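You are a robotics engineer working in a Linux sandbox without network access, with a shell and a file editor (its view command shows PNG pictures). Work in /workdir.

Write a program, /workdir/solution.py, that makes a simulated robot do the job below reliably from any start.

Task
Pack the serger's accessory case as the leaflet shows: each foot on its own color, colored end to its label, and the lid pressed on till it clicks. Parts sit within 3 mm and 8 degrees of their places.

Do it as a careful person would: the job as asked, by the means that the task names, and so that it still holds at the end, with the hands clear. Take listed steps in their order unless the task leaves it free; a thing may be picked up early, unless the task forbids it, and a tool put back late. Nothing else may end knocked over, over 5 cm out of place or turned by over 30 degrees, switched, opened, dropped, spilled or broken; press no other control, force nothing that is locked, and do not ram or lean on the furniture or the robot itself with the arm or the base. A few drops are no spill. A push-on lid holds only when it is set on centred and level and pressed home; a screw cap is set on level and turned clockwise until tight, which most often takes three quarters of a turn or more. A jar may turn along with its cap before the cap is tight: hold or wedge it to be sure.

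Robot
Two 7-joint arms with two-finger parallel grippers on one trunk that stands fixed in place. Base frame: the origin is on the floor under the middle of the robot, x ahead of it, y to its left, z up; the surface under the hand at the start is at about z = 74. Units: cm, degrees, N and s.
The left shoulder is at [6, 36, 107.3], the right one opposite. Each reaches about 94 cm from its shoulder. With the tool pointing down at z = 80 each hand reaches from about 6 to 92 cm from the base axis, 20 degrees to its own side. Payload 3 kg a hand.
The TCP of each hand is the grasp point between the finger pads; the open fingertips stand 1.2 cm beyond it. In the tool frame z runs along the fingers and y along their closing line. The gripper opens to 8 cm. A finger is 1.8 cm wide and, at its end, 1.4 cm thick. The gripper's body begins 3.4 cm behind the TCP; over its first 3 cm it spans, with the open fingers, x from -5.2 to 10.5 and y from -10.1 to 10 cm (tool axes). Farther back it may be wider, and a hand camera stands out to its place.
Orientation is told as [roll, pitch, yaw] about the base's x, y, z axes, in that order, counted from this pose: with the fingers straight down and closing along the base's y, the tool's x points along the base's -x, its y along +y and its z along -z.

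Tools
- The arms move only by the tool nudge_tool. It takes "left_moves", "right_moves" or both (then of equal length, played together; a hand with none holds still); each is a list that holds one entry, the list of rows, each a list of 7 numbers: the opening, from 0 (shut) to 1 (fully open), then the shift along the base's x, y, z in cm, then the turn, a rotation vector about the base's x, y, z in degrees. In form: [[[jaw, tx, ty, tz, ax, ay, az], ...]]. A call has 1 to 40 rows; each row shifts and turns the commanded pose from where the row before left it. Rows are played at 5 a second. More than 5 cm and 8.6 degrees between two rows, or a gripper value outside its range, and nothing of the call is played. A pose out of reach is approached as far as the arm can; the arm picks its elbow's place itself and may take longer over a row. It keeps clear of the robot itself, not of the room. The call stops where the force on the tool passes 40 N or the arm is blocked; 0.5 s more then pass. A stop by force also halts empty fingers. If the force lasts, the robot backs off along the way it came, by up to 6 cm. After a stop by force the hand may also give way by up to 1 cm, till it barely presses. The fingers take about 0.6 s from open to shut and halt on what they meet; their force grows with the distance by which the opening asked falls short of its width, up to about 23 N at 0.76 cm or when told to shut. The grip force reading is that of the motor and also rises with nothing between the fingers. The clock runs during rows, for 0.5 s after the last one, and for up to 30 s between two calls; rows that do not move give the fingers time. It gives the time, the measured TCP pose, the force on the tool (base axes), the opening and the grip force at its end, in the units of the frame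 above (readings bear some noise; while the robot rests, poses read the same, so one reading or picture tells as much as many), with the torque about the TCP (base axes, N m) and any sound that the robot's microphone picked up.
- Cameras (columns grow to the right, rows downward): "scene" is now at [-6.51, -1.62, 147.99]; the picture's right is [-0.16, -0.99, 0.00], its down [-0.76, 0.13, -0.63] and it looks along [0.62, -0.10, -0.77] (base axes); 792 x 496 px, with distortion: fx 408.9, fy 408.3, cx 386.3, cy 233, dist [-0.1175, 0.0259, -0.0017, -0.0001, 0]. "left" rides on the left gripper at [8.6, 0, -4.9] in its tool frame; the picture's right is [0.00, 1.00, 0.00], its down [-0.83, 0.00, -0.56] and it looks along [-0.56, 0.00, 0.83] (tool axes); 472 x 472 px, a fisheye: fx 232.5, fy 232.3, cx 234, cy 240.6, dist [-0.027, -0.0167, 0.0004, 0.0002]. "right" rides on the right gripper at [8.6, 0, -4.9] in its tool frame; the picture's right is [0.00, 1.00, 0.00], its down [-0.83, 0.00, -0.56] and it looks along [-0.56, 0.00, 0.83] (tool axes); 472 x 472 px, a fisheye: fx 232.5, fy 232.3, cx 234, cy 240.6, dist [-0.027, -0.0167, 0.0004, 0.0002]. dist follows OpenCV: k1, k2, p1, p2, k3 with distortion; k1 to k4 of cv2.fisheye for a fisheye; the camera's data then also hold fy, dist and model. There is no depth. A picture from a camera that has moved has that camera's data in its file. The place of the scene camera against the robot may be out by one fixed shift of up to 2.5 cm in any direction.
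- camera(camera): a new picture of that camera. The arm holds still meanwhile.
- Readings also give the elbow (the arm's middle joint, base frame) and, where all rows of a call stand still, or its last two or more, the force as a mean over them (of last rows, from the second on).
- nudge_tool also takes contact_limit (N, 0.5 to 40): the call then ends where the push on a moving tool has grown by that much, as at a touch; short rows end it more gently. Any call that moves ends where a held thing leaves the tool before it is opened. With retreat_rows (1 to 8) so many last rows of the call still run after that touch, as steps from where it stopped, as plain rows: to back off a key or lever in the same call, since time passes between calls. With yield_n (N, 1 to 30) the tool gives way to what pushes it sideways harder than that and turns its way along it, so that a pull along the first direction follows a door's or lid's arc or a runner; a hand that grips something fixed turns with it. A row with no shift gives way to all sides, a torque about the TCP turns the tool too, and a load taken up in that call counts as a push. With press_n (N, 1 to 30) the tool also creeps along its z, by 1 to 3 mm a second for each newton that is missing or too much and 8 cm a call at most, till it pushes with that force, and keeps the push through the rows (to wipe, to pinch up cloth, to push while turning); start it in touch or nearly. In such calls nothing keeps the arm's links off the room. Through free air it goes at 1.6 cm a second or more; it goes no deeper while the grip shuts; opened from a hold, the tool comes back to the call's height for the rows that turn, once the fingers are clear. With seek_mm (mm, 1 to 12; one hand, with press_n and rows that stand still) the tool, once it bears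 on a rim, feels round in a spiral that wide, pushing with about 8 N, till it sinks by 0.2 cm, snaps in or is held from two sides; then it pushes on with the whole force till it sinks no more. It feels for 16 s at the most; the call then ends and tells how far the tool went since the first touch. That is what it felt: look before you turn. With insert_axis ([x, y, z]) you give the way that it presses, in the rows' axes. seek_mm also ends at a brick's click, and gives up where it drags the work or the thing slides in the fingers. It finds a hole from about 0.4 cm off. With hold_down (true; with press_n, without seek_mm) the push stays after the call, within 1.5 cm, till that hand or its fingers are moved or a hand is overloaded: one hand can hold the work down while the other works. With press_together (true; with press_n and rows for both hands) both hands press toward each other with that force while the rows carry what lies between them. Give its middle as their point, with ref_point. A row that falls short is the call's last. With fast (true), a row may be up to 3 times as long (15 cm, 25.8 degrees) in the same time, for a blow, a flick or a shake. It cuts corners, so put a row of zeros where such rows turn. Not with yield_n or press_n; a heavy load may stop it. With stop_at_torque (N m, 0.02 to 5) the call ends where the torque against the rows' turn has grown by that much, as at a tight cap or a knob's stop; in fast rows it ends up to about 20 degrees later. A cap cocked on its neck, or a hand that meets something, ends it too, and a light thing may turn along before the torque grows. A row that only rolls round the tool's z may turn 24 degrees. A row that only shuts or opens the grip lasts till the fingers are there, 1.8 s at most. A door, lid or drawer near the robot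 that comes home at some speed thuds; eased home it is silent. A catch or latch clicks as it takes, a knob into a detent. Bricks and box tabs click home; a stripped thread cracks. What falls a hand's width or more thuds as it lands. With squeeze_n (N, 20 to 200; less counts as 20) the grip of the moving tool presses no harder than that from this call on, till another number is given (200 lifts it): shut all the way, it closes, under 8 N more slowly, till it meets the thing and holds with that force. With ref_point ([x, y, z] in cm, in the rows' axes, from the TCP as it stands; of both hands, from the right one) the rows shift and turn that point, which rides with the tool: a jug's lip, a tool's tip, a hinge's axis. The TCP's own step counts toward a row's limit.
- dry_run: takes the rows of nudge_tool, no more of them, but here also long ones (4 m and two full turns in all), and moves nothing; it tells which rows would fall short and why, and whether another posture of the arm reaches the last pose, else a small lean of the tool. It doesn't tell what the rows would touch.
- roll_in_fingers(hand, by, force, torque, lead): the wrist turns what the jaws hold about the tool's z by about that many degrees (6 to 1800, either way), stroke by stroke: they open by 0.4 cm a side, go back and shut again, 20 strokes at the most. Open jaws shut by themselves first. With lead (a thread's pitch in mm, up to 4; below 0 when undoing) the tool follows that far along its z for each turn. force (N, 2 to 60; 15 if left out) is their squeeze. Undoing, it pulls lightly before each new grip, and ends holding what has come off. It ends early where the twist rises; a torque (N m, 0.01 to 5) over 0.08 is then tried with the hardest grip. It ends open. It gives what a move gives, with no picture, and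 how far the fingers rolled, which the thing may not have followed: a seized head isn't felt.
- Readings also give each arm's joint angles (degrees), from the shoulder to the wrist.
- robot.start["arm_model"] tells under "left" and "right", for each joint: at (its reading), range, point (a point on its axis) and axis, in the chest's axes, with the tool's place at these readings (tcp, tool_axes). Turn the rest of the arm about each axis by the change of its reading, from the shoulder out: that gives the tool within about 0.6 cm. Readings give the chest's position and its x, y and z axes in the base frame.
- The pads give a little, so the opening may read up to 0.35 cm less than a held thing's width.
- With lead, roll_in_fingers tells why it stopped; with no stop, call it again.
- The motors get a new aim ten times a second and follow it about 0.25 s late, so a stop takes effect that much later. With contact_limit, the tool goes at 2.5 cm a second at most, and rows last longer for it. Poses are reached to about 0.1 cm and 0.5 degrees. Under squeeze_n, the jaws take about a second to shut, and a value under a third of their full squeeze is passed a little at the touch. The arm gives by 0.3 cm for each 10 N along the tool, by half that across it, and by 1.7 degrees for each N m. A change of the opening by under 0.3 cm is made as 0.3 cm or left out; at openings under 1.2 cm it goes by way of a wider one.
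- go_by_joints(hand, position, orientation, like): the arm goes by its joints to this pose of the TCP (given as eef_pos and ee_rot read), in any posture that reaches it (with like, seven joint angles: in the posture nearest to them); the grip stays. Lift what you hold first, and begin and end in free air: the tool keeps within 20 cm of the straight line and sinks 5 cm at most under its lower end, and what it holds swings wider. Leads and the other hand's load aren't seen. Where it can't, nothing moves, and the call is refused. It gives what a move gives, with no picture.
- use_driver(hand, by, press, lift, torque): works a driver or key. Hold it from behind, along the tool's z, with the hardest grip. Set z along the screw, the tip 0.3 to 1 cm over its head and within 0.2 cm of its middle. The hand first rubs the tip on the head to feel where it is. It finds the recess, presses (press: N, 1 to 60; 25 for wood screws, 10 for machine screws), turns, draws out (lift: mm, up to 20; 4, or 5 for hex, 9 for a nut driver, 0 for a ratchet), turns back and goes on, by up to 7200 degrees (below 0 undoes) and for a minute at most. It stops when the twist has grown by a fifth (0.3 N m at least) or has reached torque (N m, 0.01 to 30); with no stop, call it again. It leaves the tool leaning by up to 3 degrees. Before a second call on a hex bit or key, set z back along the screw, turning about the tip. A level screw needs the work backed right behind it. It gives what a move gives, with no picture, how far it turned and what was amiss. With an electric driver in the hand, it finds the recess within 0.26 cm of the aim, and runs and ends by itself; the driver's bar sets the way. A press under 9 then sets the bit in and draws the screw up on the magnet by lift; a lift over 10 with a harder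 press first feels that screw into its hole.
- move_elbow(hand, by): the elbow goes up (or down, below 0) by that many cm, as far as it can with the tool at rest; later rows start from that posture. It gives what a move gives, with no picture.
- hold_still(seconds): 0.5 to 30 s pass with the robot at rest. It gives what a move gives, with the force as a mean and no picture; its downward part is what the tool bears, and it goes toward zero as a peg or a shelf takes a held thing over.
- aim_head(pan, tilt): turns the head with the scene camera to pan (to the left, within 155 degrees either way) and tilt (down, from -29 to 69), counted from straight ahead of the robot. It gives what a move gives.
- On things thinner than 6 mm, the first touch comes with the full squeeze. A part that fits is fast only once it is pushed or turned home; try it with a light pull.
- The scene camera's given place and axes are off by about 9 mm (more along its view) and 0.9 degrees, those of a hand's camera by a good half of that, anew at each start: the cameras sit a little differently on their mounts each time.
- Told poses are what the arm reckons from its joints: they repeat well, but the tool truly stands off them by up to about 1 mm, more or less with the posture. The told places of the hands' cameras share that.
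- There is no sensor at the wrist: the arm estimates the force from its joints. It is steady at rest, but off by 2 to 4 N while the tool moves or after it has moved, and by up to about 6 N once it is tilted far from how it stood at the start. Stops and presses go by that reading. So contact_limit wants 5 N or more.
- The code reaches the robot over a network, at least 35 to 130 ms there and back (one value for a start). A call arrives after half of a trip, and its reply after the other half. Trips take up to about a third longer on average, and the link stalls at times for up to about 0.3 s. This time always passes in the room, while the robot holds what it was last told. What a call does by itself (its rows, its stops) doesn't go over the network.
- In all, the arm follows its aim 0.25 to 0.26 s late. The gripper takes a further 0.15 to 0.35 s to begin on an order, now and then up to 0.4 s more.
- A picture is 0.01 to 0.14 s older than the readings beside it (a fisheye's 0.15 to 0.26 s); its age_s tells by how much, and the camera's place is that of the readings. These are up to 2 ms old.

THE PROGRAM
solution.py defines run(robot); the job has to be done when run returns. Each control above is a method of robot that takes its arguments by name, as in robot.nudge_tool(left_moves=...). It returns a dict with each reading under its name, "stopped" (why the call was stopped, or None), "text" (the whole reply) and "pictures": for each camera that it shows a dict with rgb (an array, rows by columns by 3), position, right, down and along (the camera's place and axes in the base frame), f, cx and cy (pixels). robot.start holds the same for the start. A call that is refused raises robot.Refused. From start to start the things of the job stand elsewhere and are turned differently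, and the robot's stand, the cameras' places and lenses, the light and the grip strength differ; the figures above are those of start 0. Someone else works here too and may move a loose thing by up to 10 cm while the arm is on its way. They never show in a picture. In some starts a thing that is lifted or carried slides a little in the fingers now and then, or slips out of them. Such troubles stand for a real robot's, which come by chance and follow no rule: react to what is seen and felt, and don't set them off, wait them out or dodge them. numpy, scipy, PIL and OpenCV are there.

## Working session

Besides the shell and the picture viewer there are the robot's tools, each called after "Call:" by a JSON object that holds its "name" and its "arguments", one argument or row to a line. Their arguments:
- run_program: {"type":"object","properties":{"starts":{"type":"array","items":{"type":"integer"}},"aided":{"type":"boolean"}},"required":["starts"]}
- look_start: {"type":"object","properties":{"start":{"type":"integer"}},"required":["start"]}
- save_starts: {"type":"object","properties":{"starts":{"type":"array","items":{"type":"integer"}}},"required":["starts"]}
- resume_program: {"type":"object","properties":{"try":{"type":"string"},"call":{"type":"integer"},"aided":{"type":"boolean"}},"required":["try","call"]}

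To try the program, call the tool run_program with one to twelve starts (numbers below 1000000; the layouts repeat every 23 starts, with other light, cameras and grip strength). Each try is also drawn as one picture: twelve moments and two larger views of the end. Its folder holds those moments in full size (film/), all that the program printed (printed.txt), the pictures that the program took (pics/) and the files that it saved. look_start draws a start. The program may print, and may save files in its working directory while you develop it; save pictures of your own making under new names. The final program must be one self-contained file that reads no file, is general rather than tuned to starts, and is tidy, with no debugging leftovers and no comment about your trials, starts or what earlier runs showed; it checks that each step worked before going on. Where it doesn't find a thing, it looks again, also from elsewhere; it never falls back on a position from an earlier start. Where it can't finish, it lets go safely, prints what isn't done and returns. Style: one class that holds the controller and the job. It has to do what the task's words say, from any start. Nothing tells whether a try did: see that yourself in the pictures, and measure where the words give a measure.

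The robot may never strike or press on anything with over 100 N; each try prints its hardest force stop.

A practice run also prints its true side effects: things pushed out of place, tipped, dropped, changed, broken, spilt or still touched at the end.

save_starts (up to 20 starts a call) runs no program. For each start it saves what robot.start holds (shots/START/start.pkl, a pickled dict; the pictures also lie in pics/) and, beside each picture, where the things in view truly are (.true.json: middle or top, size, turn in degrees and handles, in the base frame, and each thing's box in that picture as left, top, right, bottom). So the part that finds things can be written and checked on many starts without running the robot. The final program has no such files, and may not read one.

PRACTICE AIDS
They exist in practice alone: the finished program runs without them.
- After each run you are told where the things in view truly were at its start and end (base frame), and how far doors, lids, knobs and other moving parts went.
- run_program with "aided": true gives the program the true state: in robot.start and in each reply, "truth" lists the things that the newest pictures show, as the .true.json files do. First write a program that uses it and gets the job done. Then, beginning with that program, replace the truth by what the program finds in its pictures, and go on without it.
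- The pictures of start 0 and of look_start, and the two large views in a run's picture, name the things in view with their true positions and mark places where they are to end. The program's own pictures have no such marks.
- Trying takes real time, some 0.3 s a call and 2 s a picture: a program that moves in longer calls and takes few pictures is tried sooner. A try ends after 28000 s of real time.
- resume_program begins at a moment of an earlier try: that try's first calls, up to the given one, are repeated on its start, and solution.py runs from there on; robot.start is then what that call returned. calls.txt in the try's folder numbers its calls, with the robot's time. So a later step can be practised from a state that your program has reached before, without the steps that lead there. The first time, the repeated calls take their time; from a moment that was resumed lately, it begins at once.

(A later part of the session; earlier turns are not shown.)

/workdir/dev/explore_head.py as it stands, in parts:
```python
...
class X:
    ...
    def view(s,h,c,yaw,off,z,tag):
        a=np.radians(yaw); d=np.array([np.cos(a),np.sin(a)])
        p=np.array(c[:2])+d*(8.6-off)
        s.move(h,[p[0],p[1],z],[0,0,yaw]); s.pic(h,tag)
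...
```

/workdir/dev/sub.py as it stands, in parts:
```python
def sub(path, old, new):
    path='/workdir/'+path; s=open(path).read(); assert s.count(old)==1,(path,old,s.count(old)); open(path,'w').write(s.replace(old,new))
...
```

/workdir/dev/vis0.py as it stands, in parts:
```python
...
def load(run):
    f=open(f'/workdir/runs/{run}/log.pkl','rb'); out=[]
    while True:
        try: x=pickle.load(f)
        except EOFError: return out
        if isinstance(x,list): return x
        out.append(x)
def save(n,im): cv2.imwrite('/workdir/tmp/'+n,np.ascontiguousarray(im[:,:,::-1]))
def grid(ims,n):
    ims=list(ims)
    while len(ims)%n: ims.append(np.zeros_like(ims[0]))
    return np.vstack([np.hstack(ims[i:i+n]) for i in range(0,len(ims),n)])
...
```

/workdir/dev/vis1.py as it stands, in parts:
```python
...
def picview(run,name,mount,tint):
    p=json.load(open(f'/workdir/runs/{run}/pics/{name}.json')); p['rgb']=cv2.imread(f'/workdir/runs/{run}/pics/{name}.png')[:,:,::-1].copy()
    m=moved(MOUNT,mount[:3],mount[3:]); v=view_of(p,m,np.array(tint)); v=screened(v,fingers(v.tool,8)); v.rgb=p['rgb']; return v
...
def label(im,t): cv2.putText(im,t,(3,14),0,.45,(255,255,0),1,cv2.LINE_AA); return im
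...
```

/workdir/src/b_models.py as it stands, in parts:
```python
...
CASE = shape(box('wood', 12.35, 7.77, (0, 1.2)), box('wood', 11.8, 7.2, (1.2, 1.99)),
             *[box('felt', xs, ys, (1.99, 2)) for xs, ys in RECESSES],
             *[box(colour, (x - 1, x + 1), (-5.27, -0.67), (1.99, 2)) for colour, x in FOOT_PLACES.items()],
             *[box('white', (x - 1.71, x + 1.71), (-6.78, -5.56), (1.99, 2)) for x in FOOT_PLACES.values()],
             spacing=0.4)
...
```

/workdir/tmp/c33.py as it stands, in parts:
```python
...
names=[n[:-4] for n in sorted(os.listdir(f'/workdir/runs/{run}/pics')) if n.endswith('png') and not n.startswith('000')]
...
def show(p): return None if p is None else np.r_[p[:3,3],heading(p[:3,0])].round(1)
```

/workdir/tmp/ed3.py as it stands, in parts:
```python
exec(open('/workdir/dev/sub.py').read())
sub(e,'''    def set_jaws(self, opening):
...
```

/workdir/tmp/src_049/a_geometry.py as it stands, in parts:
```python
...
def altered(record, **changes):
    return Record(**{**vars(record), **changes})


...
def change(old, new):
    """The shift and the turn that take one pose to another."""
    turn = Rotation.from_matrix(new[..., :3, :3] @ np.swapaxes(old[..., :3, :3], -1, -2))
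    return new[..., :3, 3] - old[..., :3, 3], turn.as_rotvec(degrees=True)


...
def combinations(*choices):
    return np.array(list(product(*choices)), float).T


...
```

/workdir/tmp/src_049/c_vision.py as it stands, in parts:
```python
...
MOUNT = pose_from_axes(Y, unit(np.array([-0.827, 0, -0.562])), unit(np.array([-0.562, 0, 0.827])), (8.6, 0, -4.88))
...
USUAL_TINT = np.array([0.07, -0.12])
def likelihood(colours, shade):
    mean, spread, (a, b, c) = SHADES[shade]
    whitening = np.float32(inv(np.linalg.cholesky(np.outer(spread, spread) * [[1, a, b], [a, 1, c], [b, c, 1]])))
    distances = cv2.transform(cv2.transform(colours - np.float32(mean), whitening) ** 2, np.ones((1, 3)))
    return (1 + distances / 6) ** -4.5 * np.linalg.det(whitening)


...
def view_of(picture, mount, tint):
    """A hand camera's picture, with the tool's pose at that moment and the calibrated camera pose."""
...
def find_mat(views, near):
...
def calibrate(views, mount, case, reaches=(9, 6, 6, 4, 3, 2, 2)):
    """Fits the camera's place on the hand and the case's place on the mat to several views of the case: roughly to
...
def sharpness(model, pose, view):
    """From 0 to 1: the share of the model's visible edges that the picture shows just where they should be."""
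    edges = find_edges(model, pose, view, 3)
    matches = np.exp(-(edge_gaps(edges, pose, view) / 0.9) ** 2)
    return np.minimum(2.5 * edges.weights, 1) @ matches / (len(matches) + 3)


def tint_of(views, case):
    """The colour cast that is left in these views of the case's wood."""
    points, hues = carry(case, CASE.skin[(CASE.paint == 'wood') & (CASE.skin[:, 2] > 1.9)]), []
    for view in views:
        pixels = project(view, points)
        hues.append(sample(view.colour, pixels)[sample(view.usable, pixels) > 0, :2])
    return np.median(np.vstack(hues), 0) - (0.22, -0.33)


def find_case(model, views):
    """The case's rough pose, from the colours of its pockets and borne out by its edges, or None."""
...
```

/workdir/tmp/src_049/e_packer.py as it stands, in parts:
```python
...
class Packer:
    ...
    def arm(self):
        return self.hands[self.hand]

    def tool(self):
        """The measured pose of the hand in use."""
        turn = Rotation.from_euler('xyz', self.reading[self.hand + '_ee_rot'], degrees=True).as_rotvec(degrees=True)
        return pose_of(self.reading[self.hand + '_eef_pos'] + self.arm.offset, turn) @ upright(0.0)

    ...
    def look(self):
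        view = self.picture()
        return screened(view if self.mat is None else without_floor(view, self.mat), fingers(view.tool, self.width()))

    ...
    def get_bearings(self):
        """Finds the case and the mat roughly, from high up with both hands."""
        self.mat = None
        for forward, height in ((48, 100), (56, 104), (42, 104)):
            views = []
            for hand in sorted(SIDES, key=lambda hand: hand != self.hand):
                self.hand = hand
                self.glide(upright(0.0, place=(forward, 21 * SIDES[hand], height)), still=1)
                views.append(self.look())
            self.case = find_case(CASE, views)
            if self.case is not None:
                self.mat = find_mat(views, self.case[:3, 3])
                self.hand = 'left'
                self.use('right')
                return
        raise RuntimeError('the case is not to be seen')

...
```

```bash
cd /workdir; cat src/a_geometry.py src/b_models.py
```

```text
"""Packs the serger's accessory case and presses its lid on.

Everything is found in the hand cameras' pictures. Lengths are in cm, angles in degrees, and a pose is a
4 x 4 matrix in the base frame.
"""
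from contextlib import suppress
from functools import lru_cache
from itertools import islice, product
from types import SimpleNamespace as Record

import cv2
import numpy as np
from numpy.linalg import inv, norm
from scipy.spatial import ConvexHull
from scipy.spatial.transform import Rotation

# ---------------------------------------------------------------------------------------------- geometry

X, Y, Z = np.eye(3)


def unit(vector):
    return vector / (norm(vector, axis=-1, keepdims=True) + 1e-12)


def altered(record, **changes):
    return Record(**{**vars(record), **changes})


def pose_of(place=(0, 0, 0), turn=(0, 0, 0)):
    """Poses from places and rotation vectors; either may be a stack."""
    place, turn = np.broadcast_arrays(np.asarray(place, float), np.asarray(turn, float))
    pose = np.zeros(place.shape[:-1] + (4, 4))
    pose[..., :3, :3] = Rotation.from_rotvec(turn.copy(), degrees=True).as_matrix()
    pose[..., :3, 3], pose[..., 3, 3] = place, 1
    return pose


def pose_from_axes(x, y, z, place):
    return np.vstack([np.column_stack([x, y, z, place]), [0, 0, 0, 1]])


def moved(pose, shift=(0, 0, 0), turn=(0, 0, 0)):
    """The pose, shifted and turned about its own origin, both in base axes."""
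    return pose_of(pose[..., :3, 3] + shift, turn) @ pose_of(-pose[..., :3, 3]) @ pose


def change(old, new):
    """The shift and the turn that take one pose to another."""
    turn = Rotation.from_matrix(new[..., :3, :3] @ np.swapaxes(old[..., :3, :3], -1, -2))
    return new[..., :3, 3] - old[..., :3, 3], turn.as_rotvec(degrees=True)


def carry(pose, points):
    return np.asarray(points) @ np.swapaxes(pose[..., :3, :3], -1, -2) + (
        pose[:3, 3] if pose.ndim == 2 else pose[:, None, :3, 3])


def heading(vector):
    return np.degrees(np.arctan2(vector[..., 1], vector[..., 0]))


def angle(a, b):
    return np.degrees(np.arccos(np.clip((unit(a) * unit(b)).sum(-1), -1, 1)))


def turn_between(a, b):
    """The shortest turn that takes one direction to another."""
    return unit(np.cross(a, b)) * angle(a, b)[..., None]


def combinations(*choices):
    return np.array(list(product(*choices)), float).T


def box(material, xs, ys, zs):
    """A solid: its material and two rings of corners. A single number is a half width."""
    xs, ys, zs = [(-span, span) if np.isscalar(span) else span for span in (xs, ys, zs)]
    ring = [(xs[0], ys[0]), (xs[1], ys[0]), (xs[1], ys[1]), (xs[0], ys[1])]
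    return material, np.array([[(x, y, z) for x, y in ring] for z in zs], float)


def slab(material, *ends):
    """A solid between two level rectangles, each given as (xs, ys, z)."""
    return material, np.array([box(material, xs, ys, (z, z))[1][0] for xs, ys, z in ends])


def cone(material, axis, centre, span, radii, sides=12):
    turns = np.arange(sides) * 2 * np.pi / sides
    ring = np.outer(np.cos(turns), np.roll(axis, 1)) + np.outer(np.sin(turns), np.roll(axis, 2))
    return material, np.array([centre + axis * end + ring * radius for end, radius in zip(span, radii)])


def shape(*solids, spacing=0.2):
    """A model made of convex solids, with points spread along their edges and over their faces."""
    planes, edges, tangents, skin = [], [], [], []
    for index, (_, rings) in enumerate(solids):
        hull = ConvexHull(rings.reshape(-1, 3))
        planes.append(np.unique(hull.equations.round(5) + 0.0, axis=0))
        for a, b in zip(np.vstack([*rings, rings[0]]), np.vstack([*np.roll(rings, 1, axis=1), rings[1]])):
            count = int(norm(b - a) / spacing + 0.7)
            edges += [a + (b - a) * (i + 0.5) / count for i in range(count)]
            tangents += [unit(b - a)] * count
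        for (a, b, c), plane in zip(hull.points[hull.simplices], hull.equations):
            area = norm(np.cross(b - a, c - a)) / 2
            count = int(area / (1.6 * spacing) ** 2) + 1
            shares = (np.outer(np.arange(count), (0.7549, 0.5698)) + 1 / 3) % 1
            shares = np.where(shares.sum(1, keepdims=True) > 1, 1 - shares, shares)
            skin += [(*point, *plane[:3] * area / count, index) for point in a + shares @ [b - a, c - a]]
    single = np.unique(np.round(np.array(edges) / 0.05 + 0.013), axis=0, return_index=True)[1]
    counts = [len(faces) for faces in planes]
    corners, skin = np.vstack([rings.reshape(-1, 3) for _, rings in solids]), np.array(skin)
    model = Record(solids=solids, planes=np.vstack(planes), first=np.cumsum([0] + counts[:-1]),
                   owner=np.repeat(range(len(solids)), counts), materials=np.array([m for m, _ in solids]),
                   edges=np.array(edges)[single], tangents=np.array(tangents)[single], corners=corners,
                   low=corners.min(0), high=corners.max(0), exposure={})
    outside = clearance(model, np.eye(4), skin[:, :3] + 0.005 * unit(skin[:, 3:6])) > 0
    skin = skin[outside]
    model.skin, model.facets, model.paint = skin[:, :3], skin[:, 3:6], model.materials[skin[:, 6].astype(int)]
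    return model


def middle_of(model, pose):
    return carry(pose, (model.low + model.high) / 2)


def cast(model, pose, eyes, rays):
    """For each ray from its eye: how far it goes to the model (inf if it misses), and the face it meets."""
    normals = model.planes[:, :3] @ pose[:3, :3].T
    slope = normals @ rays.T + 1e-12
    reach = -(normals @ np.atleast_2d(eyes - pose[:3, 3]).T + model.planes[:, 3:]) / slope
    entering = np.where(slope < 0, reach, -np.inf)
    enter = np.maximum.reduceat(entering, model.first)
    leave = np.minimum.reduceat(np.where(slope > 0, reach, np.inf), model.first)
    enter[(enter > leave) | (enter < 0)] = np.inf
    return enter.min(0), np.where(model.owner[:, None] == enter.argmin(0), entering, -np.inf).argmax(0)


def clearance(model, pose, points):
    """How far points lie outside the model, face by face (below 0 inside it)."""
    heights = carry(inv(pose), points) @ model.planes[:, :3].T + model.planes[:, 3]
    return np.maximum.reduceat(heights, model.first, axis=-1).min(-1)


def exposed(model, direction):
    """Which of the model's face points can be seen from a direction in its own axes."""
    if direction not in model.exposure:
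        way = unit(np.array(direction, float))
        model.exposure[direction] = cast(model, np.eye(4), model.skin + 200 * way, -way[None])[0] > 199.8
    return model.exposure[direction]


def ground_under(supports, points):
    """The height of the table, or of the highest support, under each point."""
    heights = np.full(points.shape[:-1], TABLE_TOP)
    for model, pose in supports:
        over = (abs(carry(inv(pose), points)[..., :2]) < model.high[:2]).all(-1)
        heights[over] = np.maximum(heights[over], pose[2, 3] + model.high[2])
    return heights


def is_low(pose):
    """Whether a thing lies on the table or the mat, rather than on the case or in the air."""
    return pose[2, 3] < TABLE_TOP + 1.5


def settled(model, poses, supports):
    """The poses, raised or lowered till the model touches what is under it."""
    points = carry(poses, model.edges[::3])
    gaps = (points[..., 2] - ground_under(supports, points)).min(-1)
    return moved(poses, np.multiply.outer(max(model.low[2], 0) - gaps, Z))

# ------------------------------------------------------------------------------------------------ models

TABLE_TOP = 74.0
MAT = shape(box('mat', 15, 38, (0, 0.9)), spacing=1.0)
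FOOT_COLOURS = ['red', 'blue', 'yellow', 'green', 'purple', 'orange']
FOOT_PLACES = dict(zip(FOOT_COLOURS, np.linspace(-9.5, 9.5, 6)))
RECESSES = [((-10.6, -5.9), (0.55, 3.15)), ((-5.9, -3.7), (1.16, 2.54)), ((-1.19, 4.81), (0.95, 2.75)),
            ((7.48, 9.58), (0.8, 2.9)), ((-10.6, -3.6), (4.65, 6.05)), ((-3.6, -0.8), (4.35, 6.35)),
            ((2.53, 8.13), (4.65, 6.05)), ((8.13, 9.53), (4.05, 6.65))]
CASE = shape(box('wood', 12.35, 7.77, (0, 1.2)), box('wood', 11.8, 7.2, (1.2, 1.99)),
             *[box('felt', xs, ys, (1.99, 2)) for xs, ys in RECESSES],
             *[box(colour, (x - 1, x + 1), (-5.27, -0.67), (1.99, 2)) for colour, x in FOOT_PLACES.items()],
             *[box('white', (x - 1.71, x + 1.71), (-6.78, -5.56), (1.99, 2)) for x in FOOT_PLACES.values()],
             spacing=0.4)


def foot(colour, top, trim):
    """A presser foot along x: a steel sole, the coloured block at -x and two walls that end in steel."""
    solids = [box('steel', 2.18, 0.87, (0.05, 0.22)), box(colour, (-2.09, -0.35), 0.87, (0.22, top))]
    for side in (-1, 1):
        solids += [box(colour, (-0.35, 0.85), (0.61 * side, 0.89 * side), (0.22, 1.04)),
                   box('steel', (0.85, 2.07), (0.57 * side, 0.83 * side), (0.22, 1.19))]
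    trims = {'wheel': [cone('steel', Z, X * -1.27, (top, top + 0.32), (0.48, 0.48))],
             'roller': [box('steel', (-1.45, -1.0), 0.65, (top, top + 0.16))],
             'wires': [box('steel', (-1.87, -0.47), ys, (top, top + 0.07)) for ys in ((-0.33, -0.23), (0.23, 0.33))]}
    model = shape(*solids, *trims[trim])
    model.paint = np.where(model.skin[:, 2] < 0.06, 'sole', model.paint)
    return model


def part(name, model, mark, seat, turn=0, **special):
    """A part with the material that marks it and its pose in the case. Its grips are places along it, best first; its
    rests are the rolls at which it can lie, each with the doubt about it; its spins are turns that leave it alike.
    Where a part on its side looks much the same, the jaws' reading tells the two apart. Pressed into its seat, it may
    stand proud by a little. It counts as seen above its least worth and, at its seat, above its least sharpness."""
    usual = Record(name=name, model=model, outline=model, mark=mark, seat=pose_of(seat, Z * turn), depth=0.5, proud=0.2,
                   hover=3.2, grips=(0, 0.3, -0.3), grip_height=0.75, tilt=12, spins=(0,), least_worth=1.2,
                   least_sharpness=0.42, rests=[(0, 0), (90, 0.3), (-90, 0.3), (180, 1)], upright_widths=(0, 8))
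    return altered(usual, **special)


THIMBLE = shape(*[cone('brass', Z, 0, span, radii) for span, radii in [
    ((0, 0.3), (0.98, 0.86)), ((0.3, 1.77), (0.86, 0.75)), ((1.77, 2.08), (0.75, 0.53)), ((2.08, 2.2), (0.53, 0.15))]])
NEEDLE_CASE = shape(box('pink', 2.85, 0.76, (0.08, 1.45)))
OIL = shape(box('cream', (-3.28, 1.08), 1.15, (0.08, 1.65)), box('print', (-2.57, 0.44), 0.8, (1.65, 1.7)),
            cone('red', X, Z * 0.85, (1.08, 1.98), (0.56, 0.56)), cone('red', X, Z * 0.85, (1.98, 3.35), (0.33, 0.17)))
INSERTER = shape(box('gloss', (-3.4, 2.22), 0.6, (0, 1.22)), box('gloss', (2.22, 3.38), 1.17, (0, 1.38)),
                 *[box('dot', (2.66, 2.94), ys, (1.38, 1.4)) for ys in ((-0.54, -0.26), (0.26, 0.54))])
BRUSH = shape(box('white', (-4.8, 2.25), 0.59, (0, 1.21)), box('steel', (2.25, 3.14), 0.72, (0, 1.25)),
              box('black', (3.14, 4.76), 0.84, (0.03, 1.16)))

# In the leaflet's order.
PARTS = [part(name + ' foot', foot(colour, top, trim), colour, (FOOT_PLACES[colour], -2.97, 1.5), 90)
         for name, colour, top, trim in [('piping', 'yellow', 1.34, 'wires'), ('elastic', 'blue', 1.22, 'roller'),
                                         ('blind hem', 'red', 1.18, 'wheel'), ('cording', 'orange', 1.47, 'wires'),
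                                         ('ruffle', 'purple', 1.38, 'roller'), ('beading', 'green', 1.3, 'wheel')]] + [
    part('thimble', THIMBLE, 'brass', (8.53, 1.85, 1.5), 90, grips=(0,), spins=range(0, 360, 30),
         rests=[(0, 0), (96, -0.25)], upright_widths=(0, 1.71)),
    part('needle case', NEEDLE_CASE, 'pink', (1.81, 1.85, 1.5), grips=(0, 0.4, -0.4, 1.7, -1.7), spins=(0, 180),
         least_sharpness=0.52, rests=[(0, 0), (90, 9)], upright_widths=(1.47, 8)),
    part('oil bottle', OIL, 'cream', (-7.15, 1.85, 1.5), grips=(-0.45, -1.2, -2.2), least_sharpness=0.5),
    part('needle inserter', INSERTER, 'gloss', (6.03, 5.35, 1.5), grips=(0.3, -0.3, 0.8, -1.2, -2.3), least_worth=2.5,
         rests=[(0, 0), (90, 0.3), (-90, 0.3), (180, 0.3)]),
    part('looper brush', BRUSH, 'white', (-5.7, 5.35, 1.5), grips=(0.9, 0.3, -1, -2.4, -3.5, 3.6), proud=0.12,
         least_worth=2.5, rests=[(0, 0), (90, 0.3)])]
KNOB = box('knob', 2.72, 0.75, (3.6, 5.57))
LID = part('lid', shape(box('clear', 12.15, 7.55, (0, 3.6)), KNOB, spacing=0.5), 'knob', (0, 0, 1.2),
           outline=shape(KNOB), depth=0.8, proud=0.32, hover=4.2, grips=(0,), grip_height=4.3, tilt=2, spins=(0, 180),
           least_worth=18, rests=[(0, 0)])
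THINGS = {thing.name: thing for thing in [*PARTS, LID]}

# The gripper in the tool frame.
FINGERTIP = 1.22
FINGER = shape(box('black', 0.9, (0, 1.4), (-0.5, FINGERTIP)),
               slab('steel', (1.1, (2.0, 3.3), -2.2), (0.9, (0.3, 1.4), -0.5)),
               box('steel', 1.1, (1.6, 3.3), (-3.4, -2.2)), spacing=0.4)
HAND = shape(box('hand', 2.4, 10.1, (-10.5, -3.4)), box('hand', (-5.2, -2.4), 2, (-7.8, -3.8)),
             box('hand', (7.5, 11), 1.5, (-7.8, -4.3)), box('hand', (2.4, 7.5), 1.5, (-9, -7)),
             cone('hand', Z, 0, (-26, -10.5), (4.5, 4.5)), cone('hand', Z, 0, (-16, -12), (10, 10)), spacing=1.3)

CASE_BLOCK = shape(box('wood', 12.35, 7.77, (0, 2)), spacing=1.0)
LEAFLET = shape(slab('white', ((0, 19.3), 21, 0), ((9.5, 9.8), 21, 26.5)), spacing=1.0)
LEAFLET_FOOT = shape(slab('white', ((0, 0.1), 21, 0), ((1.1, 1.2), 21, 3)), box('bare', (-2.5, 0), 24, (-0.01, 0)),
                     box('bare', (0, 5), (-25, -22), (-0.01, 0)), box('bare', (0, 5), (22, 25), (-0.01, 0)),
                     spacing=0.6)
# Round the mat: the corners of the work area, which begins at the table's edge, what lies beyond it on either side,
# and every place where the leaflet might stand.
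WORK_AREA = np.array([(-41.5, -46), (30, 60)])
SURROUNDS = shape(box('bare', 60, (62, 70), (0, 80)), box('bare', 60, (-70, -44), (0, 8)), spacing=10)
LEAFLET_ROW = shape(slab('white', ((17, 37), 45, 0), ((26.5, 27.5), 45, 26.5)), spacing=10)


@lru_cache(maxsize=2)
def case_with(names):
    """The case with these parts in their seats."""
    parts = [(material, carry(THINGS[name].seat, rings))
             for name in names for material, rings in THINGS[name].model.solids]
    return shape(*CASE.solids, *parts, spacing=0.4)


def fingers(tool, opening):
    return [(FINGER, tool @ pose_of(turn=Z * turn) @ pose_of(Y * opening / 2)) for turn in (0, 180)]
```

```bash
cd /workdir; cat tmp/c33.py; echo ------; cat tmp/c33a.py; echo ------; cat dev/vis1.py; echo -----; cat dev/bench3.py; ls shots | wc -l; ls runs | tail -30
```

```text
exec(open('/workdir/dev/vis1.py').read())
import os
run='051_start1033'
names=[n[:-4] for n in sorted(os.listdir(f'/workdir/runs/{run}/pics')) if n.endswith('png') and not n.startswith('000')]
V={n:picview(run,n,np.zeros(6),USUAL_TINT) for n in names}
def show(p): return None if p is None else np.r_[p[:3,3],heading(p[:3,0])].round(1)
------
exec(open('/workdir/tmp/c33.py').read())
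for pair in (names[0:2],names[2:4]):
    case=find_case(CASE,[V[n] for n in pair]); print(pair,show(case))
mat=find_mat([V[n] for n in names[2:4]],case[:3,3]); print('mat',show(mat))
views=[V[n] for n in names[4:11]]; print(names[4:11])
mount,c=calibrate(views,MOUNT,case)
views=[altered(v,camera=v.tool@mount) for v in views]
print(np.r_[change(MOUNT,mount)],show(c),np.round([sharpness(CASE,c,v) for v in views],2),tint_of(views,c))
ims=[]
for n,v in zip(names[:2]+names[4:10],[V[n] for n in names[:2]]+views):
    im,A=zoom(v,project(v,c[None,:3,3])[0],150 if n>'010' else 90,320,1.1); draw(im,A,v,CASE,c,found=False); ims.append(label(im,n))
save('ov.png',grid(ims,4))
------
exec(open('/workdir/dev/vis0.py').read())
def newview(e):
    v=view_of(e['picture'],e['mount'],e['tint']); rgb=e['picture']['rgb']
    v=screened(v,fingers(v.tool,e['width'])); v.rgb=rgb; return v
NAMES={'lid':'accessory case lid','case':'accessory case'}
def tr(e,name):
    return next((t for t in e['truth'] if t['name']==NAMES.get(name,name)),None)
def others(e,name=None):
    poses={**e['poses'],**{n:e['case']@THINGS[n].seat for n in e['packed']}}
    return [(THINGS[n].outline,p) for n,p in poses.items() if n!=name]
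def draw(im,A,view,model,pose,colour=(0,255,255),found=True,reach=2):
    e=find_edges(model,pose,view,reach)
    for p,f in zip(project(view,carry(pose,e.points)),e.found):
        cv2.circle(im,tuple(np.round((A@[*p,1])*8).astype(int)),9,colour,-1,cv2.LINE_AA,3)
        if found: cv2.circle(im,tuple(np.round((A@[*f,1])*8).astype(int)),7,(255,0,255),-1,cv2.LINE_AA,3)
def zoom(view,c,half,size,gain=1.3):
    k=size/(2*half); A=np.array([[k,0,size/2-k*c[0]],[0,k,size/2-k*c[1]]])
    return np.clip(cv2.warpAffine(view.rgb,A,(size,size),flags=cv2.INTER_CUBIC)*float(gain),0,255).astype(np.uint8),A
import json
def picview(run,name,mount,tint):
    p=json.load(open(f'/workdir/runs/{run}/pics/{name}.json')); p['rgb']=cv2.imread(f'/workdir/runs/{run}/pics/{name}.png')[:,:,::-1].copy()
    m=moved(MOUNT,mount[:3],mount[3:]); v=view_of(p,m,np.array(tint)); v=screened(v,fingers(v.tool,8)); v.rgb=p['rgb']; return v
def packer(e):
    p=Packer.__new__(Packer); p.case,p.mat,p.leaflet,p.poses,p.packed=e['case'],e['mat'],e['leaflet'],{k:v for k,v in e['poses'].items() if k not in e['packed']},set(e["packed"]); p.on_side=set(); return p
def fullview(e):
    v=view_of(e['picture'],e['mount'],e['tint']); v.rgb=e['picture']['rgb']
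    return screened(v if e['mat'] is None else without_floor(v,e['mat']),fingers(v.tool,e['width']))
def grey(ev): return np.dstack([np.clip(ev*127+128,0,255)]*3).astype(np.uint8)
def label(im,t): cv2.putText(im,t,(3,14),0,.45,(255,255,0),1,cv2.LINE_AA); return im
def surveys(L):
    out=[];cur=[]
    for i,e in enumerate(L):
        if 'survey' in e['where'][:1]: cur.append(i)
        if len(cur)==len(SURVEY) or (cur and 'survey' not in e['where'][:1]): out.append(cur); cur=[]
    return out
def agreement(model, pose, views):
    total, area = np.sum([support(model, pose[None], view, evidence_maps(model, view)) for view in views], (0, 2))
    return total / (area + 1)
-----
"""calibration benchmark with extra offsets"""
exec(open('/workdir/dev/vis1.py').read())
from multiprocessing import Pool
import os
cv2.setNumThreads(1)
DATA=[r for r in sorted(os.listdir('/workdir/runs')) if r[:3] in ('021','023','030')]
def do(run):
    L=load(run); out=[]; rng=np.random.default_rng(len(run)+int(run[-2:]))
    for h in SIDES:
        E_=[e for e in L if e['where'][0]=='calibrate_camera' and e['hand']==h]; E_=[e for e in E_ if e['call']<E_[0]['call']+14]
        old=[l['mount'] for l in L if l['hand']==h][-1]; line='%s %s n%d'%(run,h[0],len(E_))
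        for k in range(2):
            m0=MOUNT if k==0 else old@pose_of(unit(rng.normal(size=3))*1.6,unit(rng.normal(size=3))*1.5)
            c0=E_[0]['case'] if k==0 else moved(E_[0]['case'],rng.normal(size=3)*(.5,.5,0),Z*rng.normal())
            views=[fullview(dict(e,mount=m0)) for e in E_]; t0=time.time()
            m,cs=calibrate(views,m0,c0); dt=time.time()-t0
            sh=[sharpness(CASE,cs,altered(v,camera=v.tool@m)) for v in views]; d=change(old,m)
            line+=' | sharp %.2f/%.2f d %.2f %.2f'%(min(sh),np.mean(sh),norm(d[0]),norm(d[1]))
        out.append(line+' %.0fs'%dt)
    return '\n'.join(out)
with Pool(2) as p:
    for r in p.imap(do,sys.argv[1:] or DATA): print(r,flush=True)
26
048_start1000
049_start1005
049_start119
049_start127
049_start39
049_start62
049_start85
050_start1012
050_start1013
050_start1014
050_start1015
050_start1016
050_start1017
050_start1018
050_start1019
050_start1020
050_start1021
050_start1022
050_start1023
051_start1024
051_start1025
051_start1026
051_start1027
051_start1028
051_start1029
051_start1030
051_start1031
051_start1032
051_start1033
051_start1034
```

```bash
cd /workdir; cat dev/vis0.py; ls runs/051_start1033 runs/051_start1033/pics | head -60; for r in runs/*; do [ -f $r/log.pkl ] && echo -n "$(basename $r) "; done; echo; du -sh runs; df -h /workdir | tail -1
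```

```text
import glob,pickle,time,sys
for _f in sorted(glob.glob('/workdir/src/[a-e]_*.py')): exec(compile(open(_f).read(),_f,'exec'))
np.set_printoptions(precision=3,suppress=True,linewidth=170)
def load(run):
    f=open(f'/workdir/runs/{run}/log.pkl','rb'); out=[]
    while True:
        try: x=pickle.load(f)
        except EOFError: return out
        if isinstance(x,list): return x
        out.append(x)
def save(n,im): cv2.imwrite('/workdir/tmp/'+n,np.ascontiguousarray(im[:,:,::-1]))
def grid(ims,n):
    ims=list(ims)
    while len(ims)%n: ims.append(np.zeros_like(ims[0]))
    return np.vstack([np.hstack(ims[i:i+n]) for i in range(0,len(ims),n)])
def tool_pose(r,h):
    p=np.eye(4); p[:3,:3]=Rotation.from_euler('xyz',r[h+'_ee_rot'],degrees=True).as_matrix()@np.diag([-1.,1,-1]); p[:3,3]=r[h+'_eef_pos']; return p
def truth_pose(t): return pose_of([*t['centre'][:2],t['foot_top_z'][0]],[0,0,t['yaw']])
def truths(L):
    T={}
    for l in L:
        for t in l[2]['truth']: T.setdefault(t['name'],t)
    return T
def crop(view,centre,half,size,model=None,pose=None,found=False,gain=1):
    """magnified picture around a point with the model's visible edges"""
    c=project(view,np.array([centre]))[0]; k=size/(2*half)
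    A=np.array([[k,0,size/2-k*c[0]],[0,k,size/2-k*c[1]]]); im=cv2.warpAffine(view.rgb,A,(size,size),flags=cv2.INTER_CUBIC)
    im=np.clip(im*float(gain),0,255).astype(np.uint8)
    if model is not None:
        e=find_edges(model,pose,view,2)
        for p,f in zip(project(view,carry(pose,e.points)),e.found):
            cv2.circle(im,tuple(np.round((A@[*p,1])*8).astype(int)),8,(0,255,255),-1,cv2.LINE_AA,3)
            if found: cv2.circle(im,tuple(np.round((A@[*f,1])*8).astype(int)),6,(255,0,255),-1,cv2.LINE_AA,3)
    return im
RUNS=['009_start%d'%s for s in (1,2,4,6,8,9,12,16,20,22)]
def bounds_report(model,obs,reach=2.5,quiet=False):
    """obs: list of (pose,view). robust shift of each box bound"""
    E=[(find_edges(model,p,v,reach),p,v) for p,v in obs]; out={}
    for i,(mat,rings) in enumerate(model.solids):
        lo,hi=rings.reshape(-1,3).min(0),rings.reshape(-1,3).max(0); line=[]
        for ax in range(3):
            for val in (lo[ax],hi[ax]):
                G=[];S=[];W=[]
                for e,p,v in E:
                    if not len(e.points): continue
                    sel=(abs(e.points[:,ax]-val)<.015)&(e.points>lo-.02).all(1)&(e.points<hi+.02).all(1)
                    if not sel.any(): continue
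                    g=edge_gaps(e,p,v); s=(edge_gaps(e,p@pose_of(np.eye(3)[ax]*.01),v)-g)/.01
                    G+=list(g[sel]);S+=list(s[sel]);W+=list(e.weights[sel])
                G,S,W=map(np.array,(G,S,W))
                if len(G)<10 or (W*S*S).sum()<300: line.append('%6.2f (  --- )'%val); continue
                d=0
                for _ in range(20):
                    w=W*W/(1+((G+S*d)/.5)**2); d=-(w*S*G).sum()/(w*S*S).sum()
                line.append('%6.2f (%6.2f)'%(val,val+d)); out[i,ax,val]=val+d
        if not quiet: print('%-7s'%mat,' '.join(line))
    return out
PART={p.name:p for p in PARTS}
def part_truth(t):
    return pose_of([*t['centre'][:2],t['foot_top_z'][0]],[0,0,t['yaw']+(90 if 'foot' in t['name'] else 0)])
def mounts(): return pickle.load(open('/workdir/tmp/calib.pkl','rb'))
def mkview(r,h,mount,tint=USUAL_TINT):
    v=view_of(r['pictures'][h],mount,tint); v.rgb=r['pictures'][h]['rgb']; v.opening=r[h+'_grip_width']; return v
runs/051_start1033:
calls.txt
film
film.png
pics
printed.txt
solution.py

runs/051_start1033/pics:
000_left.json
000_left.png
000_right.json
000_right.png
000_scene.json
000_scene.png
002_right.json
002_right.png
004_left.json
004_left.png
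007_left.json
007_left.png
009_right.json
009_right.png
014_right.json
014_right.png
017_right.json
017_right.png
019_right.json
019_right.png
022_right.json
022_right.png
024_right.json
024_right.png
027_right.json
027_right.png
029_right.json
029_right.png
032_right.json
032_right.png
034_left.json
034_left.png
037_left.json
037_left.png
039_right.json
039_right.png
042_left.json
042_left.png
044_right.json
044_right.png
047_left.json
047_left.png
049_right.json
049_right.png
052_left.json
052_left.png
054_right.json
054_right.png
057_left.json
057_left.png
059_right.json
005_start0 006_start0 006_start13 006_start4 006_start7 006_start9 007_start0 009_start1 009_start12 009_start16 009_start2 009_start20 009_start22 009_start4 009_start6 009_start8 009_start9 010_start0 011_start0 011_start2 012_start0 013_start0 014_start0 015_start0 016_start0 016_start2 016_start3 016_start5 017_start1 017_start10 017_start11 017_start13 017_start22 017_start4 017_start7 017_start9 018_start0 018_start1 018_start10 018_start2 018_start3 018_start4 018_start5 018_start6 018_start7 018_start8 019_start12 019_start13 019_start14 019_start15 019_start16 019_start17 019_start18 019_start21 019_start22 019_start9 020_start12 021_start46 021_start47 021_start48 021_start51 021_start52 021_start54 021_start56 021_start57 021_start65 021_start66 022_start46 023_start49 023_start50 023_start53 023_start55 023_start58 023_start59 023_start61 023_start68 024_start50 025_start58 026_start49 027_start59 028_start50 029_start58 030_start70 030_start73 030_start77 030_start78 030_start81 030_start82 030_start83 030_start86 030_start87 030_start88 030_start90 030_start91 031_start83 032_start83 033_start83 034_start101 034_start104 034_start106 034_start108 034_start109 034_start110 034_start78 034_start83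 034_start86 034_start91 034_start94 034_start96 036_start1000 036_start1005 049_start1005 049_start119 049_start127 049_start39 049_start62 049_start85 
18G	runs
/dev/vda        252G   20G   62G  25% /
```

```bash
cd /workdir; cat > tmp/tints.py <<'EOF'
exec(open('/workdir/dev/vis1.py').read())
import os
out={}
for r in sorted(os.listdir('runs')):
    if r[:3] in ('018','019','021','023','030','034','049','036') and os.path.exists(f'runs/{r}/log.pkl'):
        L=load(r); t={}
        for e in L: t[e['hand']]=np.array(e['tint'])
        b=[e for e in L if e['where'][0]=='get_bearings']
        out[r]=dict(tint=t,bear=[(e['hand'],e['picture']) for e in b[:2]])
        print(r,{k:v.round(2) for k,v in t.items()},flush=True)
pickle.dump(out,open('tmp/tints.pkl','wb'))
EOF
OMP_NUM_THREADS=1 timeout 560 python3 tmp/tints.py
```

```text
018_start0 {'left': array([ 0.07, -0.14]), 'right': array([ 0.07, -0.15])}
018_start1 {'left': array([ 0.05, -0.12]), 'right': array([ 0.05, -0.1 ])}
018_start10 {'left': array([ 0.09, -0.18]), 'right': array([ 0.05, -0.15])}
018_start2 {'left': array([ 0.08, -0.14]), 'right': array([ 0.06, -0.11])}
018_start3 {'left': array([ 0.03, -0.1 ]), 'right': array([ 0.  , -0.09])}
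018_start4 {'left': array([ 0.07, -0.12]), 'right': array([ 0.05, -0.1 ])}
018_start5 {'left': array([ 0.04, -0.15]), 'right': array([ 0.04, -0.13])}
018_start6 {'left': array([ 0.04, -0.1 ]), 'right': array([ 0.1 , -0.12])}
018_start7 {'left': array([ 0.05, -0.12]), 'right': array([ 0.05, -0.16])}
018_start8 {'left': array([ 0.07, -0.11]), 'right': array([ 0.08, -0.15])}
019_start12 {'left': array([ 0.13, -0.18]), 'right': array([ 0.1 , -0.17])}
019_start13 {'left': array([ 0.05, -0.12]), 'right': array([ 0.05, -0.1 ])}
019_start14 {'left': array([ 0.1 , -0.17]), 'right': array([ 0.05, -0.1 ])}
019_start15 {'left': array([ 0.08, -0.16]), 'right': array([ 0.1 , -0.17])}
019_start16 {'left': array([ 0.07, -0.15]), 'right': array([ 0.12, -0.19])}
019_start17 {'left': array([ 0.06, -0.15]), 'right': array([ 0.02, -0.1 ])}
019_start18 {'left': array([ 0.08, -0.17]), 'right': array([ 0.06, -0.16])}
019_start21 {'left': array([ 0.03, -0.11]), 'right': array([ 0.03, -0.1 ])}
019_start22 {'left': array([ 0.06, -0.12]), 'right': array([ 0.05, -0.11])}
019_start9 {'left': array([ 0.05, -0.09]), 'right': array([ 0.04, -0.09])}
021_start46 {'left': array([ 0.08, -0.16]), 'right': array([ 0.07, -0.14])}
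021_start47 {'left': array([ 0.  , -0.05]), 'right': array([ 0.06, -0.08])}
021_start48 {'left': array([ 0.04, -0.09]), 'right': array([ 0.04, -0.09])}
021_start51 {'left': array([ 0.04, -0.13]), 'right': array([ 0.05, -0.16])}
021_start52 {'left': array([-0.04, -0.08]), 'right': array([ 0.08, -0.13])}
021_start54 {'left': array([ 0.01, -0.08]), 'right': array([ 0.06, -0.1 ])}
021_start56 {'left': array([ 0.05, -0.12]), 'right': array([ 0.02, -0.09])}
021_start57 {'left': array([ 0.04, -0.11]), 'right': array([ 0.13, -0.17])}
021_start65 {'left': array([ 0.01, -0.14]), 'right': array([ 0.08, -0.15])}
021_start66 {'left': array([ 0.05, -0.13]), 'right': array([ 0.02, -0.1 ])}
023_start49 {'left': array([ 0.08, -0.11]), 'right': array([ 0.04, -0.08])}
023_start50 {'left': array([ 0.03, -0.1 ]), 'right': array([ 0.04, -0.11])}
023_start53 {'left': array([ 0.05, -0.13]), 'right': array([ 0.06, -0.14])}
023_start55 {'left': array([ 0.02, -0.1 ]), 'right': array([ 0.06, -0.12])}
023_start58 {'left': array([ 0.02, -0.11]), 'right': array([ 0.07, -0.13])}
023_start59 {'left': array([ 0.08, -0.13]), 'right': array([ 0.06, -0.11])}
023_start61 {'left': array([ 0.03, -0.08]), 'right': array([ 0.03, -0.07])}
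023_start68 {'left': array([ 0.07, -0.19]), 'right': array([ 0.08, -0.15])}
030_start70 {'left': array([ 0.08, -0.15]), 'right': array([ 0.06, -0.14])}
030_start73 {'left': array([ 0.05, -0.15]), 'right': array([ 0.02, -0.09])}
030_start77 {'left': array([ 0.04, -0.11]), 'right': array([ 0.06, -0.13])}
030_start78 {'left': array([ 0.04, -0.12]), 'right': array([ 0.09, -0.14])}
030_start81 {'left': array([ 0.04, -0.11]), 'right': array([-0.07, -0.06])}
030_start82 {'left': array([ 0.05, -0.14]), 'right': array([ 0.04, -0.14])}
030_start83 {'left': array([ 0.03, -0.11]), 'right': array([ 0.09, -0.16])}
030_start86 {'left': array([ 0.08, -0.15]), 'right': array([ 0.07, -0.14])}
030_start87 {'left': array([ 0.02, -0.07]), 'right': array([ 0.05, -0.09])}
030_start88 {'left': array([ 0.03, -0.11]), 'right': array([ 0.06, -0.15])}
030_start90 {'left': array([ 0.11, -0.17]), 'right': array([ 0.13, -0.19])}
030_start91 {'left': array([ 0.06, -0.14]), 'right': array([ 0.01, -0.1 ])}
034_start101 {'right': array([ 0.06, -0.13]), 'left': array([ 0.08, -0.15])}
034_start104 {'right': array([ 0.02, -0.08]), 'left': array([ 0.08, -0.11])}
034_start106 {'right': array([ 0.05, -0.12]), 'left': array([ 0.01, -0.14])}
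034_start108 {'right': array([ 0.04, -0.13]), 'left': array([ 0.05, -0.14])}
034_start109 {'right': array([ 0.09, -0.19]), 'left': array([ 0.08, -0.16])}
034_start110 {'right': array([-0.03, -0.07]), 'left': array([ 0.07, -0.12])}
034_start78 {'right': array([ 0.09, -0.14]), 'left': array([ 0.04, -0.12])}
034_start83 {'right': array([ 0.09, -0.16]), 'left': array([ 0.03, -0.11])}
034_start86 {'right': array([ 0.07, -0.14]), 'left': array([ 0.08, -0.15])}
034_start91 {'right': array([ 0.01, -0.11]), 'left': array([ 0.06, -0.14])}
034_start94 {'right': array([ 0.05, -0.15]), 'left': array([ 0.1 , -0.17])}
034_start96 {'right': array([ 0.05, -0.13]), 'left': array([ 0.16, -0.21])}
036_start1000 {'right': array([ 0.05, -0.12]), 'left': array([ 0.09, -0.1 ])}
036_start1005 {'right': array([ 0.07, -0.17]), 'left': array([-0.01, -0.13])}
049_start1005 {'right': array([ 0.07, -0.17]), 'left': array([-0.01, -0.13])}
049_start119 {'right': array([ 0.07, -0.16]), 'left': array([ 0.06, -0.16])}
049_start127 {'right': array([ 0.1 , -0.19]), 'left': array([ 0.09, -0.18])}
049_start39 {'right': array([ 0.03, -0.1 ]), 'left': array([ 0.01, -0.07])}
049_start62 {'right': array([ 0.06, -0.11]), 'left': array([ 0.05, -0.09])}
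049_start85 {'right': array([ 0.05, -0.11]), 'left': array([ 0.06, -0.13])}
```

```bash
cd /workdir; cat > tmp/v33.py <<'EOF'
exec(open('/workdir/dev/vis1.py').read())
ims=[]
for n in ['000_right','002_right','009_right','014_right','000_left','004_left','007_left','034_left']:
    im=cv2.imread(f'runs/051_start1033/pics/{n}.png')[:,:,::-1].copy(); ims.append(label(cv2.resize(im,(330,330),interpolation=cv2.INTER_AREA),n))
save('ov.png',grid(ims,4))
EOF
python3 tmp/v33.py
```

```text
(no output)
```

View /workdir/tmp/ov.png

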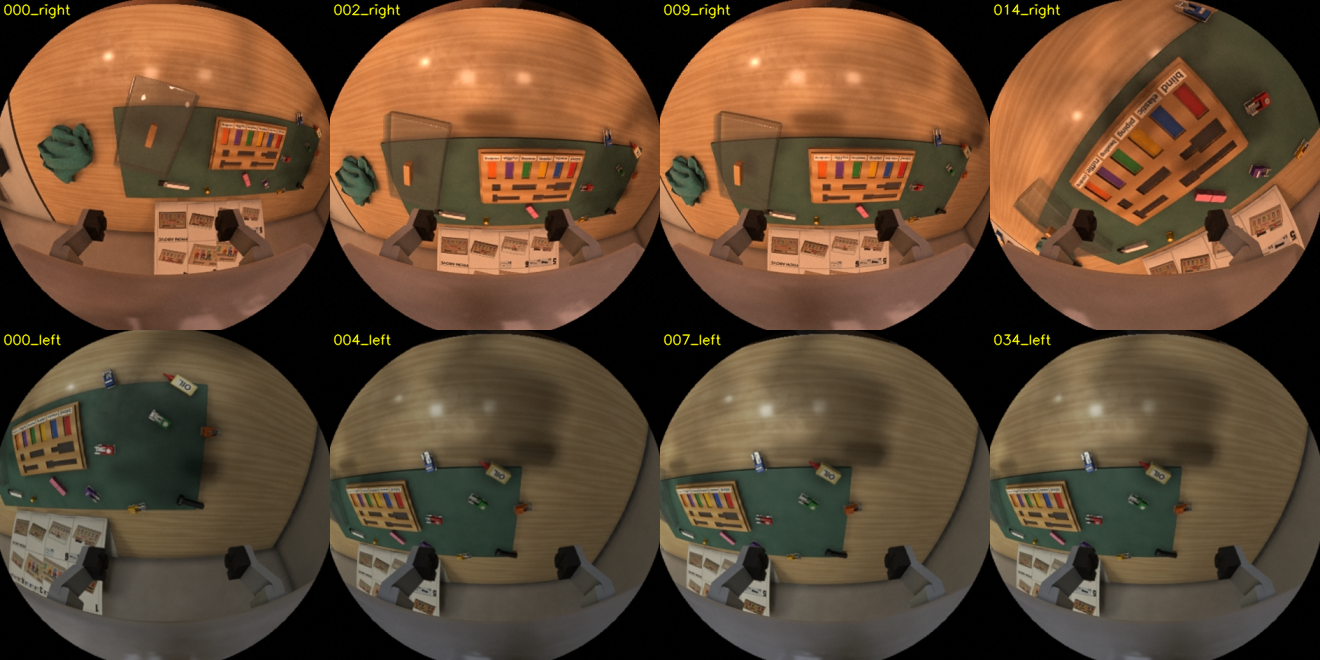

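```bash
cd /workdir
cp -r src tmp/src_v2
cat > tmp/rt.py <<'EOF'
exec(open('/workdir/dev/vis1.py').read())
def rough_tint(view):
    colours = view.colour[view.usable > 0][None, ::50]
    casts = combinations(*[np.arange(-0.5, 0.51, 0.025)] * 2, [0]).T.astype(np.float32)
    shares = [np.log1p(likelihood(colours - casts[:, None], shade) / 20).sum(1) for shade in ('table', 'mat')]
    w=np.prod(shares,0)
    i=np.argmax(w); far=norm(casts-casts[i],axis=1)>.2
    return casts[i, :2], w[far].max()/w[i]
D=pickle.load(open('tmp/tints.pkl','rb')); rng=np.random.default_rng(0)
E=[];E2=[]
for r,d in D.items():
    for h,p in d['bear']:
        t0=time.time(); v=view_of(p,MOUNT,USUAL_TINT); t,q=rough_tint(v); dt=time.time()-t0
        e=USUAL_TINT+t-d['tint'][h]
        c=rng.normal(size=2)*.2; g=np.exp(np.r_[c[0],0,c[1]]+rng.normal()*.2)
        p2=dict(p,rgb=np.clip(p['rgb']*g,0,255).astype(np.uint8)); t2,q2=rough_tint(view_of(p2,MOUNT,USUAL_TINT))
        e2=USUAL_TINT+t2-d['tint'][h]-c
        E.append(np.r_[e,q]); E2.append(np.r_[e2,q2,c])
        if abs(e).max()>.06 or abs(e2).max()>.07: print(r,h,e,q,e2,q2,c,dt)
E=np.array(E);E2=np.array(E2); print(E.mean(0),E.std(0),abs(E).max(0)); print(E2.mean(0),E2.std(0),abs(E2).max(0),dt)
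for n in ['000_right','002_right','009_right','014_right','000_left','004_left']:
    print(n,rough_tint(picview('051_start1033',n,np.zeros(6),USUAL_TINT)))
EOF
OMP_NUM_THREADS=1 timeout 560 python3 tmp/rt.py
```

```text
023_start61 right [-0.007  0.003] 0.0074269827 [-0.07   0.018] 0.04556019 [ 0.613 -0.015] 0.2280104160308838
030_start73 right [-0.    -0.003] 0.0021717986 [-0.032  0.093] 0.006598126 [-0.193 -0.621] 0.23107314109802246
034_start101 left [ 0.02  -0.023] 0.0005089828 [ 0.424 -0.151] 0.34245878 [-0.754  0.052] 0.23637843132019043
[ 0.002 -0.001  0.004] [0.01  0.01  0.003] [0.025 0.025 0.013]
[ 0.004 -0.002  0.007 -0.013 -0.002] [0.038 0.019 0.029 0.221 0.194] [0.424 0.151 0.342 0.754 0.621] 0.24277257919311523
000_right (array([ 0.3 , -0.25], dtype=float32), np.float32(0.010689064))
002_right (array([ 0.3 , -0.25], dtype=float32), np.float32(0.00472832))
009_right (array([ 0.3 , -0.25], dtype=float32), np.float32(0.0039681876))
014_right (array([ 0.3 , -0.25], dtype=float32), np.float32(0.0045468276))
000_left (array([-0.025, -0.025], dtype=float32), np.float32(0.000685302))
004_left (array([-0.05 , -0.025], dtype=float32), np.float32(0.0010393725))
```

```bash
cd /workdir; cat dev/sub.py; cat > tmp/e1.py <<'EOF'
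exec(open('/workdir/dev/sub.py').read())
sub(c,'''def tint_of(views, case):
''','''def rough_tint(view):
    """The colour cast that is left in a view: the shift of hue at which most of it looks like table and mat."""
    colours, shifts = view.colour[view.usable > 0][None, ::50], np.arange(-0.75, 0.76, 0.025)
    casts = np.float32(combinations(shifts, shifts, [0]).T)
    table, mat = [np.log1p(likelihood(colours - casts[:, None], shade) / 20).sum(1) for shade in ('table', 'mat')]
    return casts[np.argmax(table * mat), :2]


def tint_of(views, case):
''')
sub(e,'''        """Finds the case and the mat roughly, from high up with both hands."""
''','''        """Finds each camera's colour cast, the case and the mat roughly, from high up with both hands."""
''')
sub(e,'''height)), still=1)
                views.append(self.look())
''','''height)), still=1)
                self.arm.tint = self.arm.tint + rough_tint(self.look())
                views.append(self.look())
''')
EOF
python3 tmp/e1.py
cat > tmp/c33b.py <<'EOF'
exec(open('/workdir/tmp/c33.py').read())
T={h:USUAL_TINT+rough_tint(V[n]) for h,n in (('right','002_right'),('left','004_left'))}; print(T)
V={n:picview(run,n,np.zeros(6),T[n[4:]]) for n in names[:12]}
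for pair in (names[0:2],names[2:4]):
    case=find_case(CASE,[V[n] for n in pair]); print(pair,show(case))
mat=find_mat([V[n] for n in names[2:4]],case[:3,3]); print('mat',show(mat))
views=[V[n] for n in names[4:11]]; print(names[4:11])
mount,c=calibrate(views,MOUNT,case)
views=[altered(v,camera=v.tool@mount) for v in views]
print(np.r_[change(MOUNT,mount)],show(c),np.round([sharpness(CASE,c,v) for v in views],2),tint_of(views,c))
print([(v.rgb[v.usable>0]>=254).mean(0).round(3) for v in views])
EOF
OMP_NUM_THREADS=1 python3 tmp/c33b.py
```

```text
def sub(path, old, new):
    path='/workdir/'+path; s=open(path).read(); assert s.count(old)==1,(path,old,s.count(old)); open(path,'w').write(s.replace(old,new))
def between(path, start, end, new):
    path='/workdir/'+path; s=open(path).read(); assert s.count(start)==1,(start,s.count(start)); i=s.index(start); j=s.index(end,i) if end else len(s); open(path,'w').write(s[:i]+new+s[j:])
a,b,c,d,e,tail='src/a_geometry.py','src/b_models.py','src/c_vision.py','src/d_planning.py','src/e_packer.py','dev/tail.py'
{'right': array([ 0.37, -0.37]), 'left': array([ 0.02 , -0.145])}
['002_right', '004_left'] [ 62.1 -11.4  74.9 -90.4]
['007_left', '009_right'] [ 62.1 -11.4  74.9 -90.2]
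mat [ 67.1 -11.3  74.   -0.4]
['014_right', '017_right', '019_right', '022_right', '024_right', '027_right', '029_right']
[ 0.312  0.114 -0.935 -0.493 -0.025 -0.417] [ 62.2 -11.4  74.9 -89.9] [0.89 0.82 0.8  0.7  0.69 0.69 0.81] [ 0.    -0.007]
[array([0.002, 0.   , 0.   ]), array([0.003, 0.   , 0.   ]), array([0., 0., 0.]), array([0.004, 0.   , 0.   ]), array([0., 0., 0.]), array([0., 0., 0.]), array([0.007, 0.   , 0.   ])]
```

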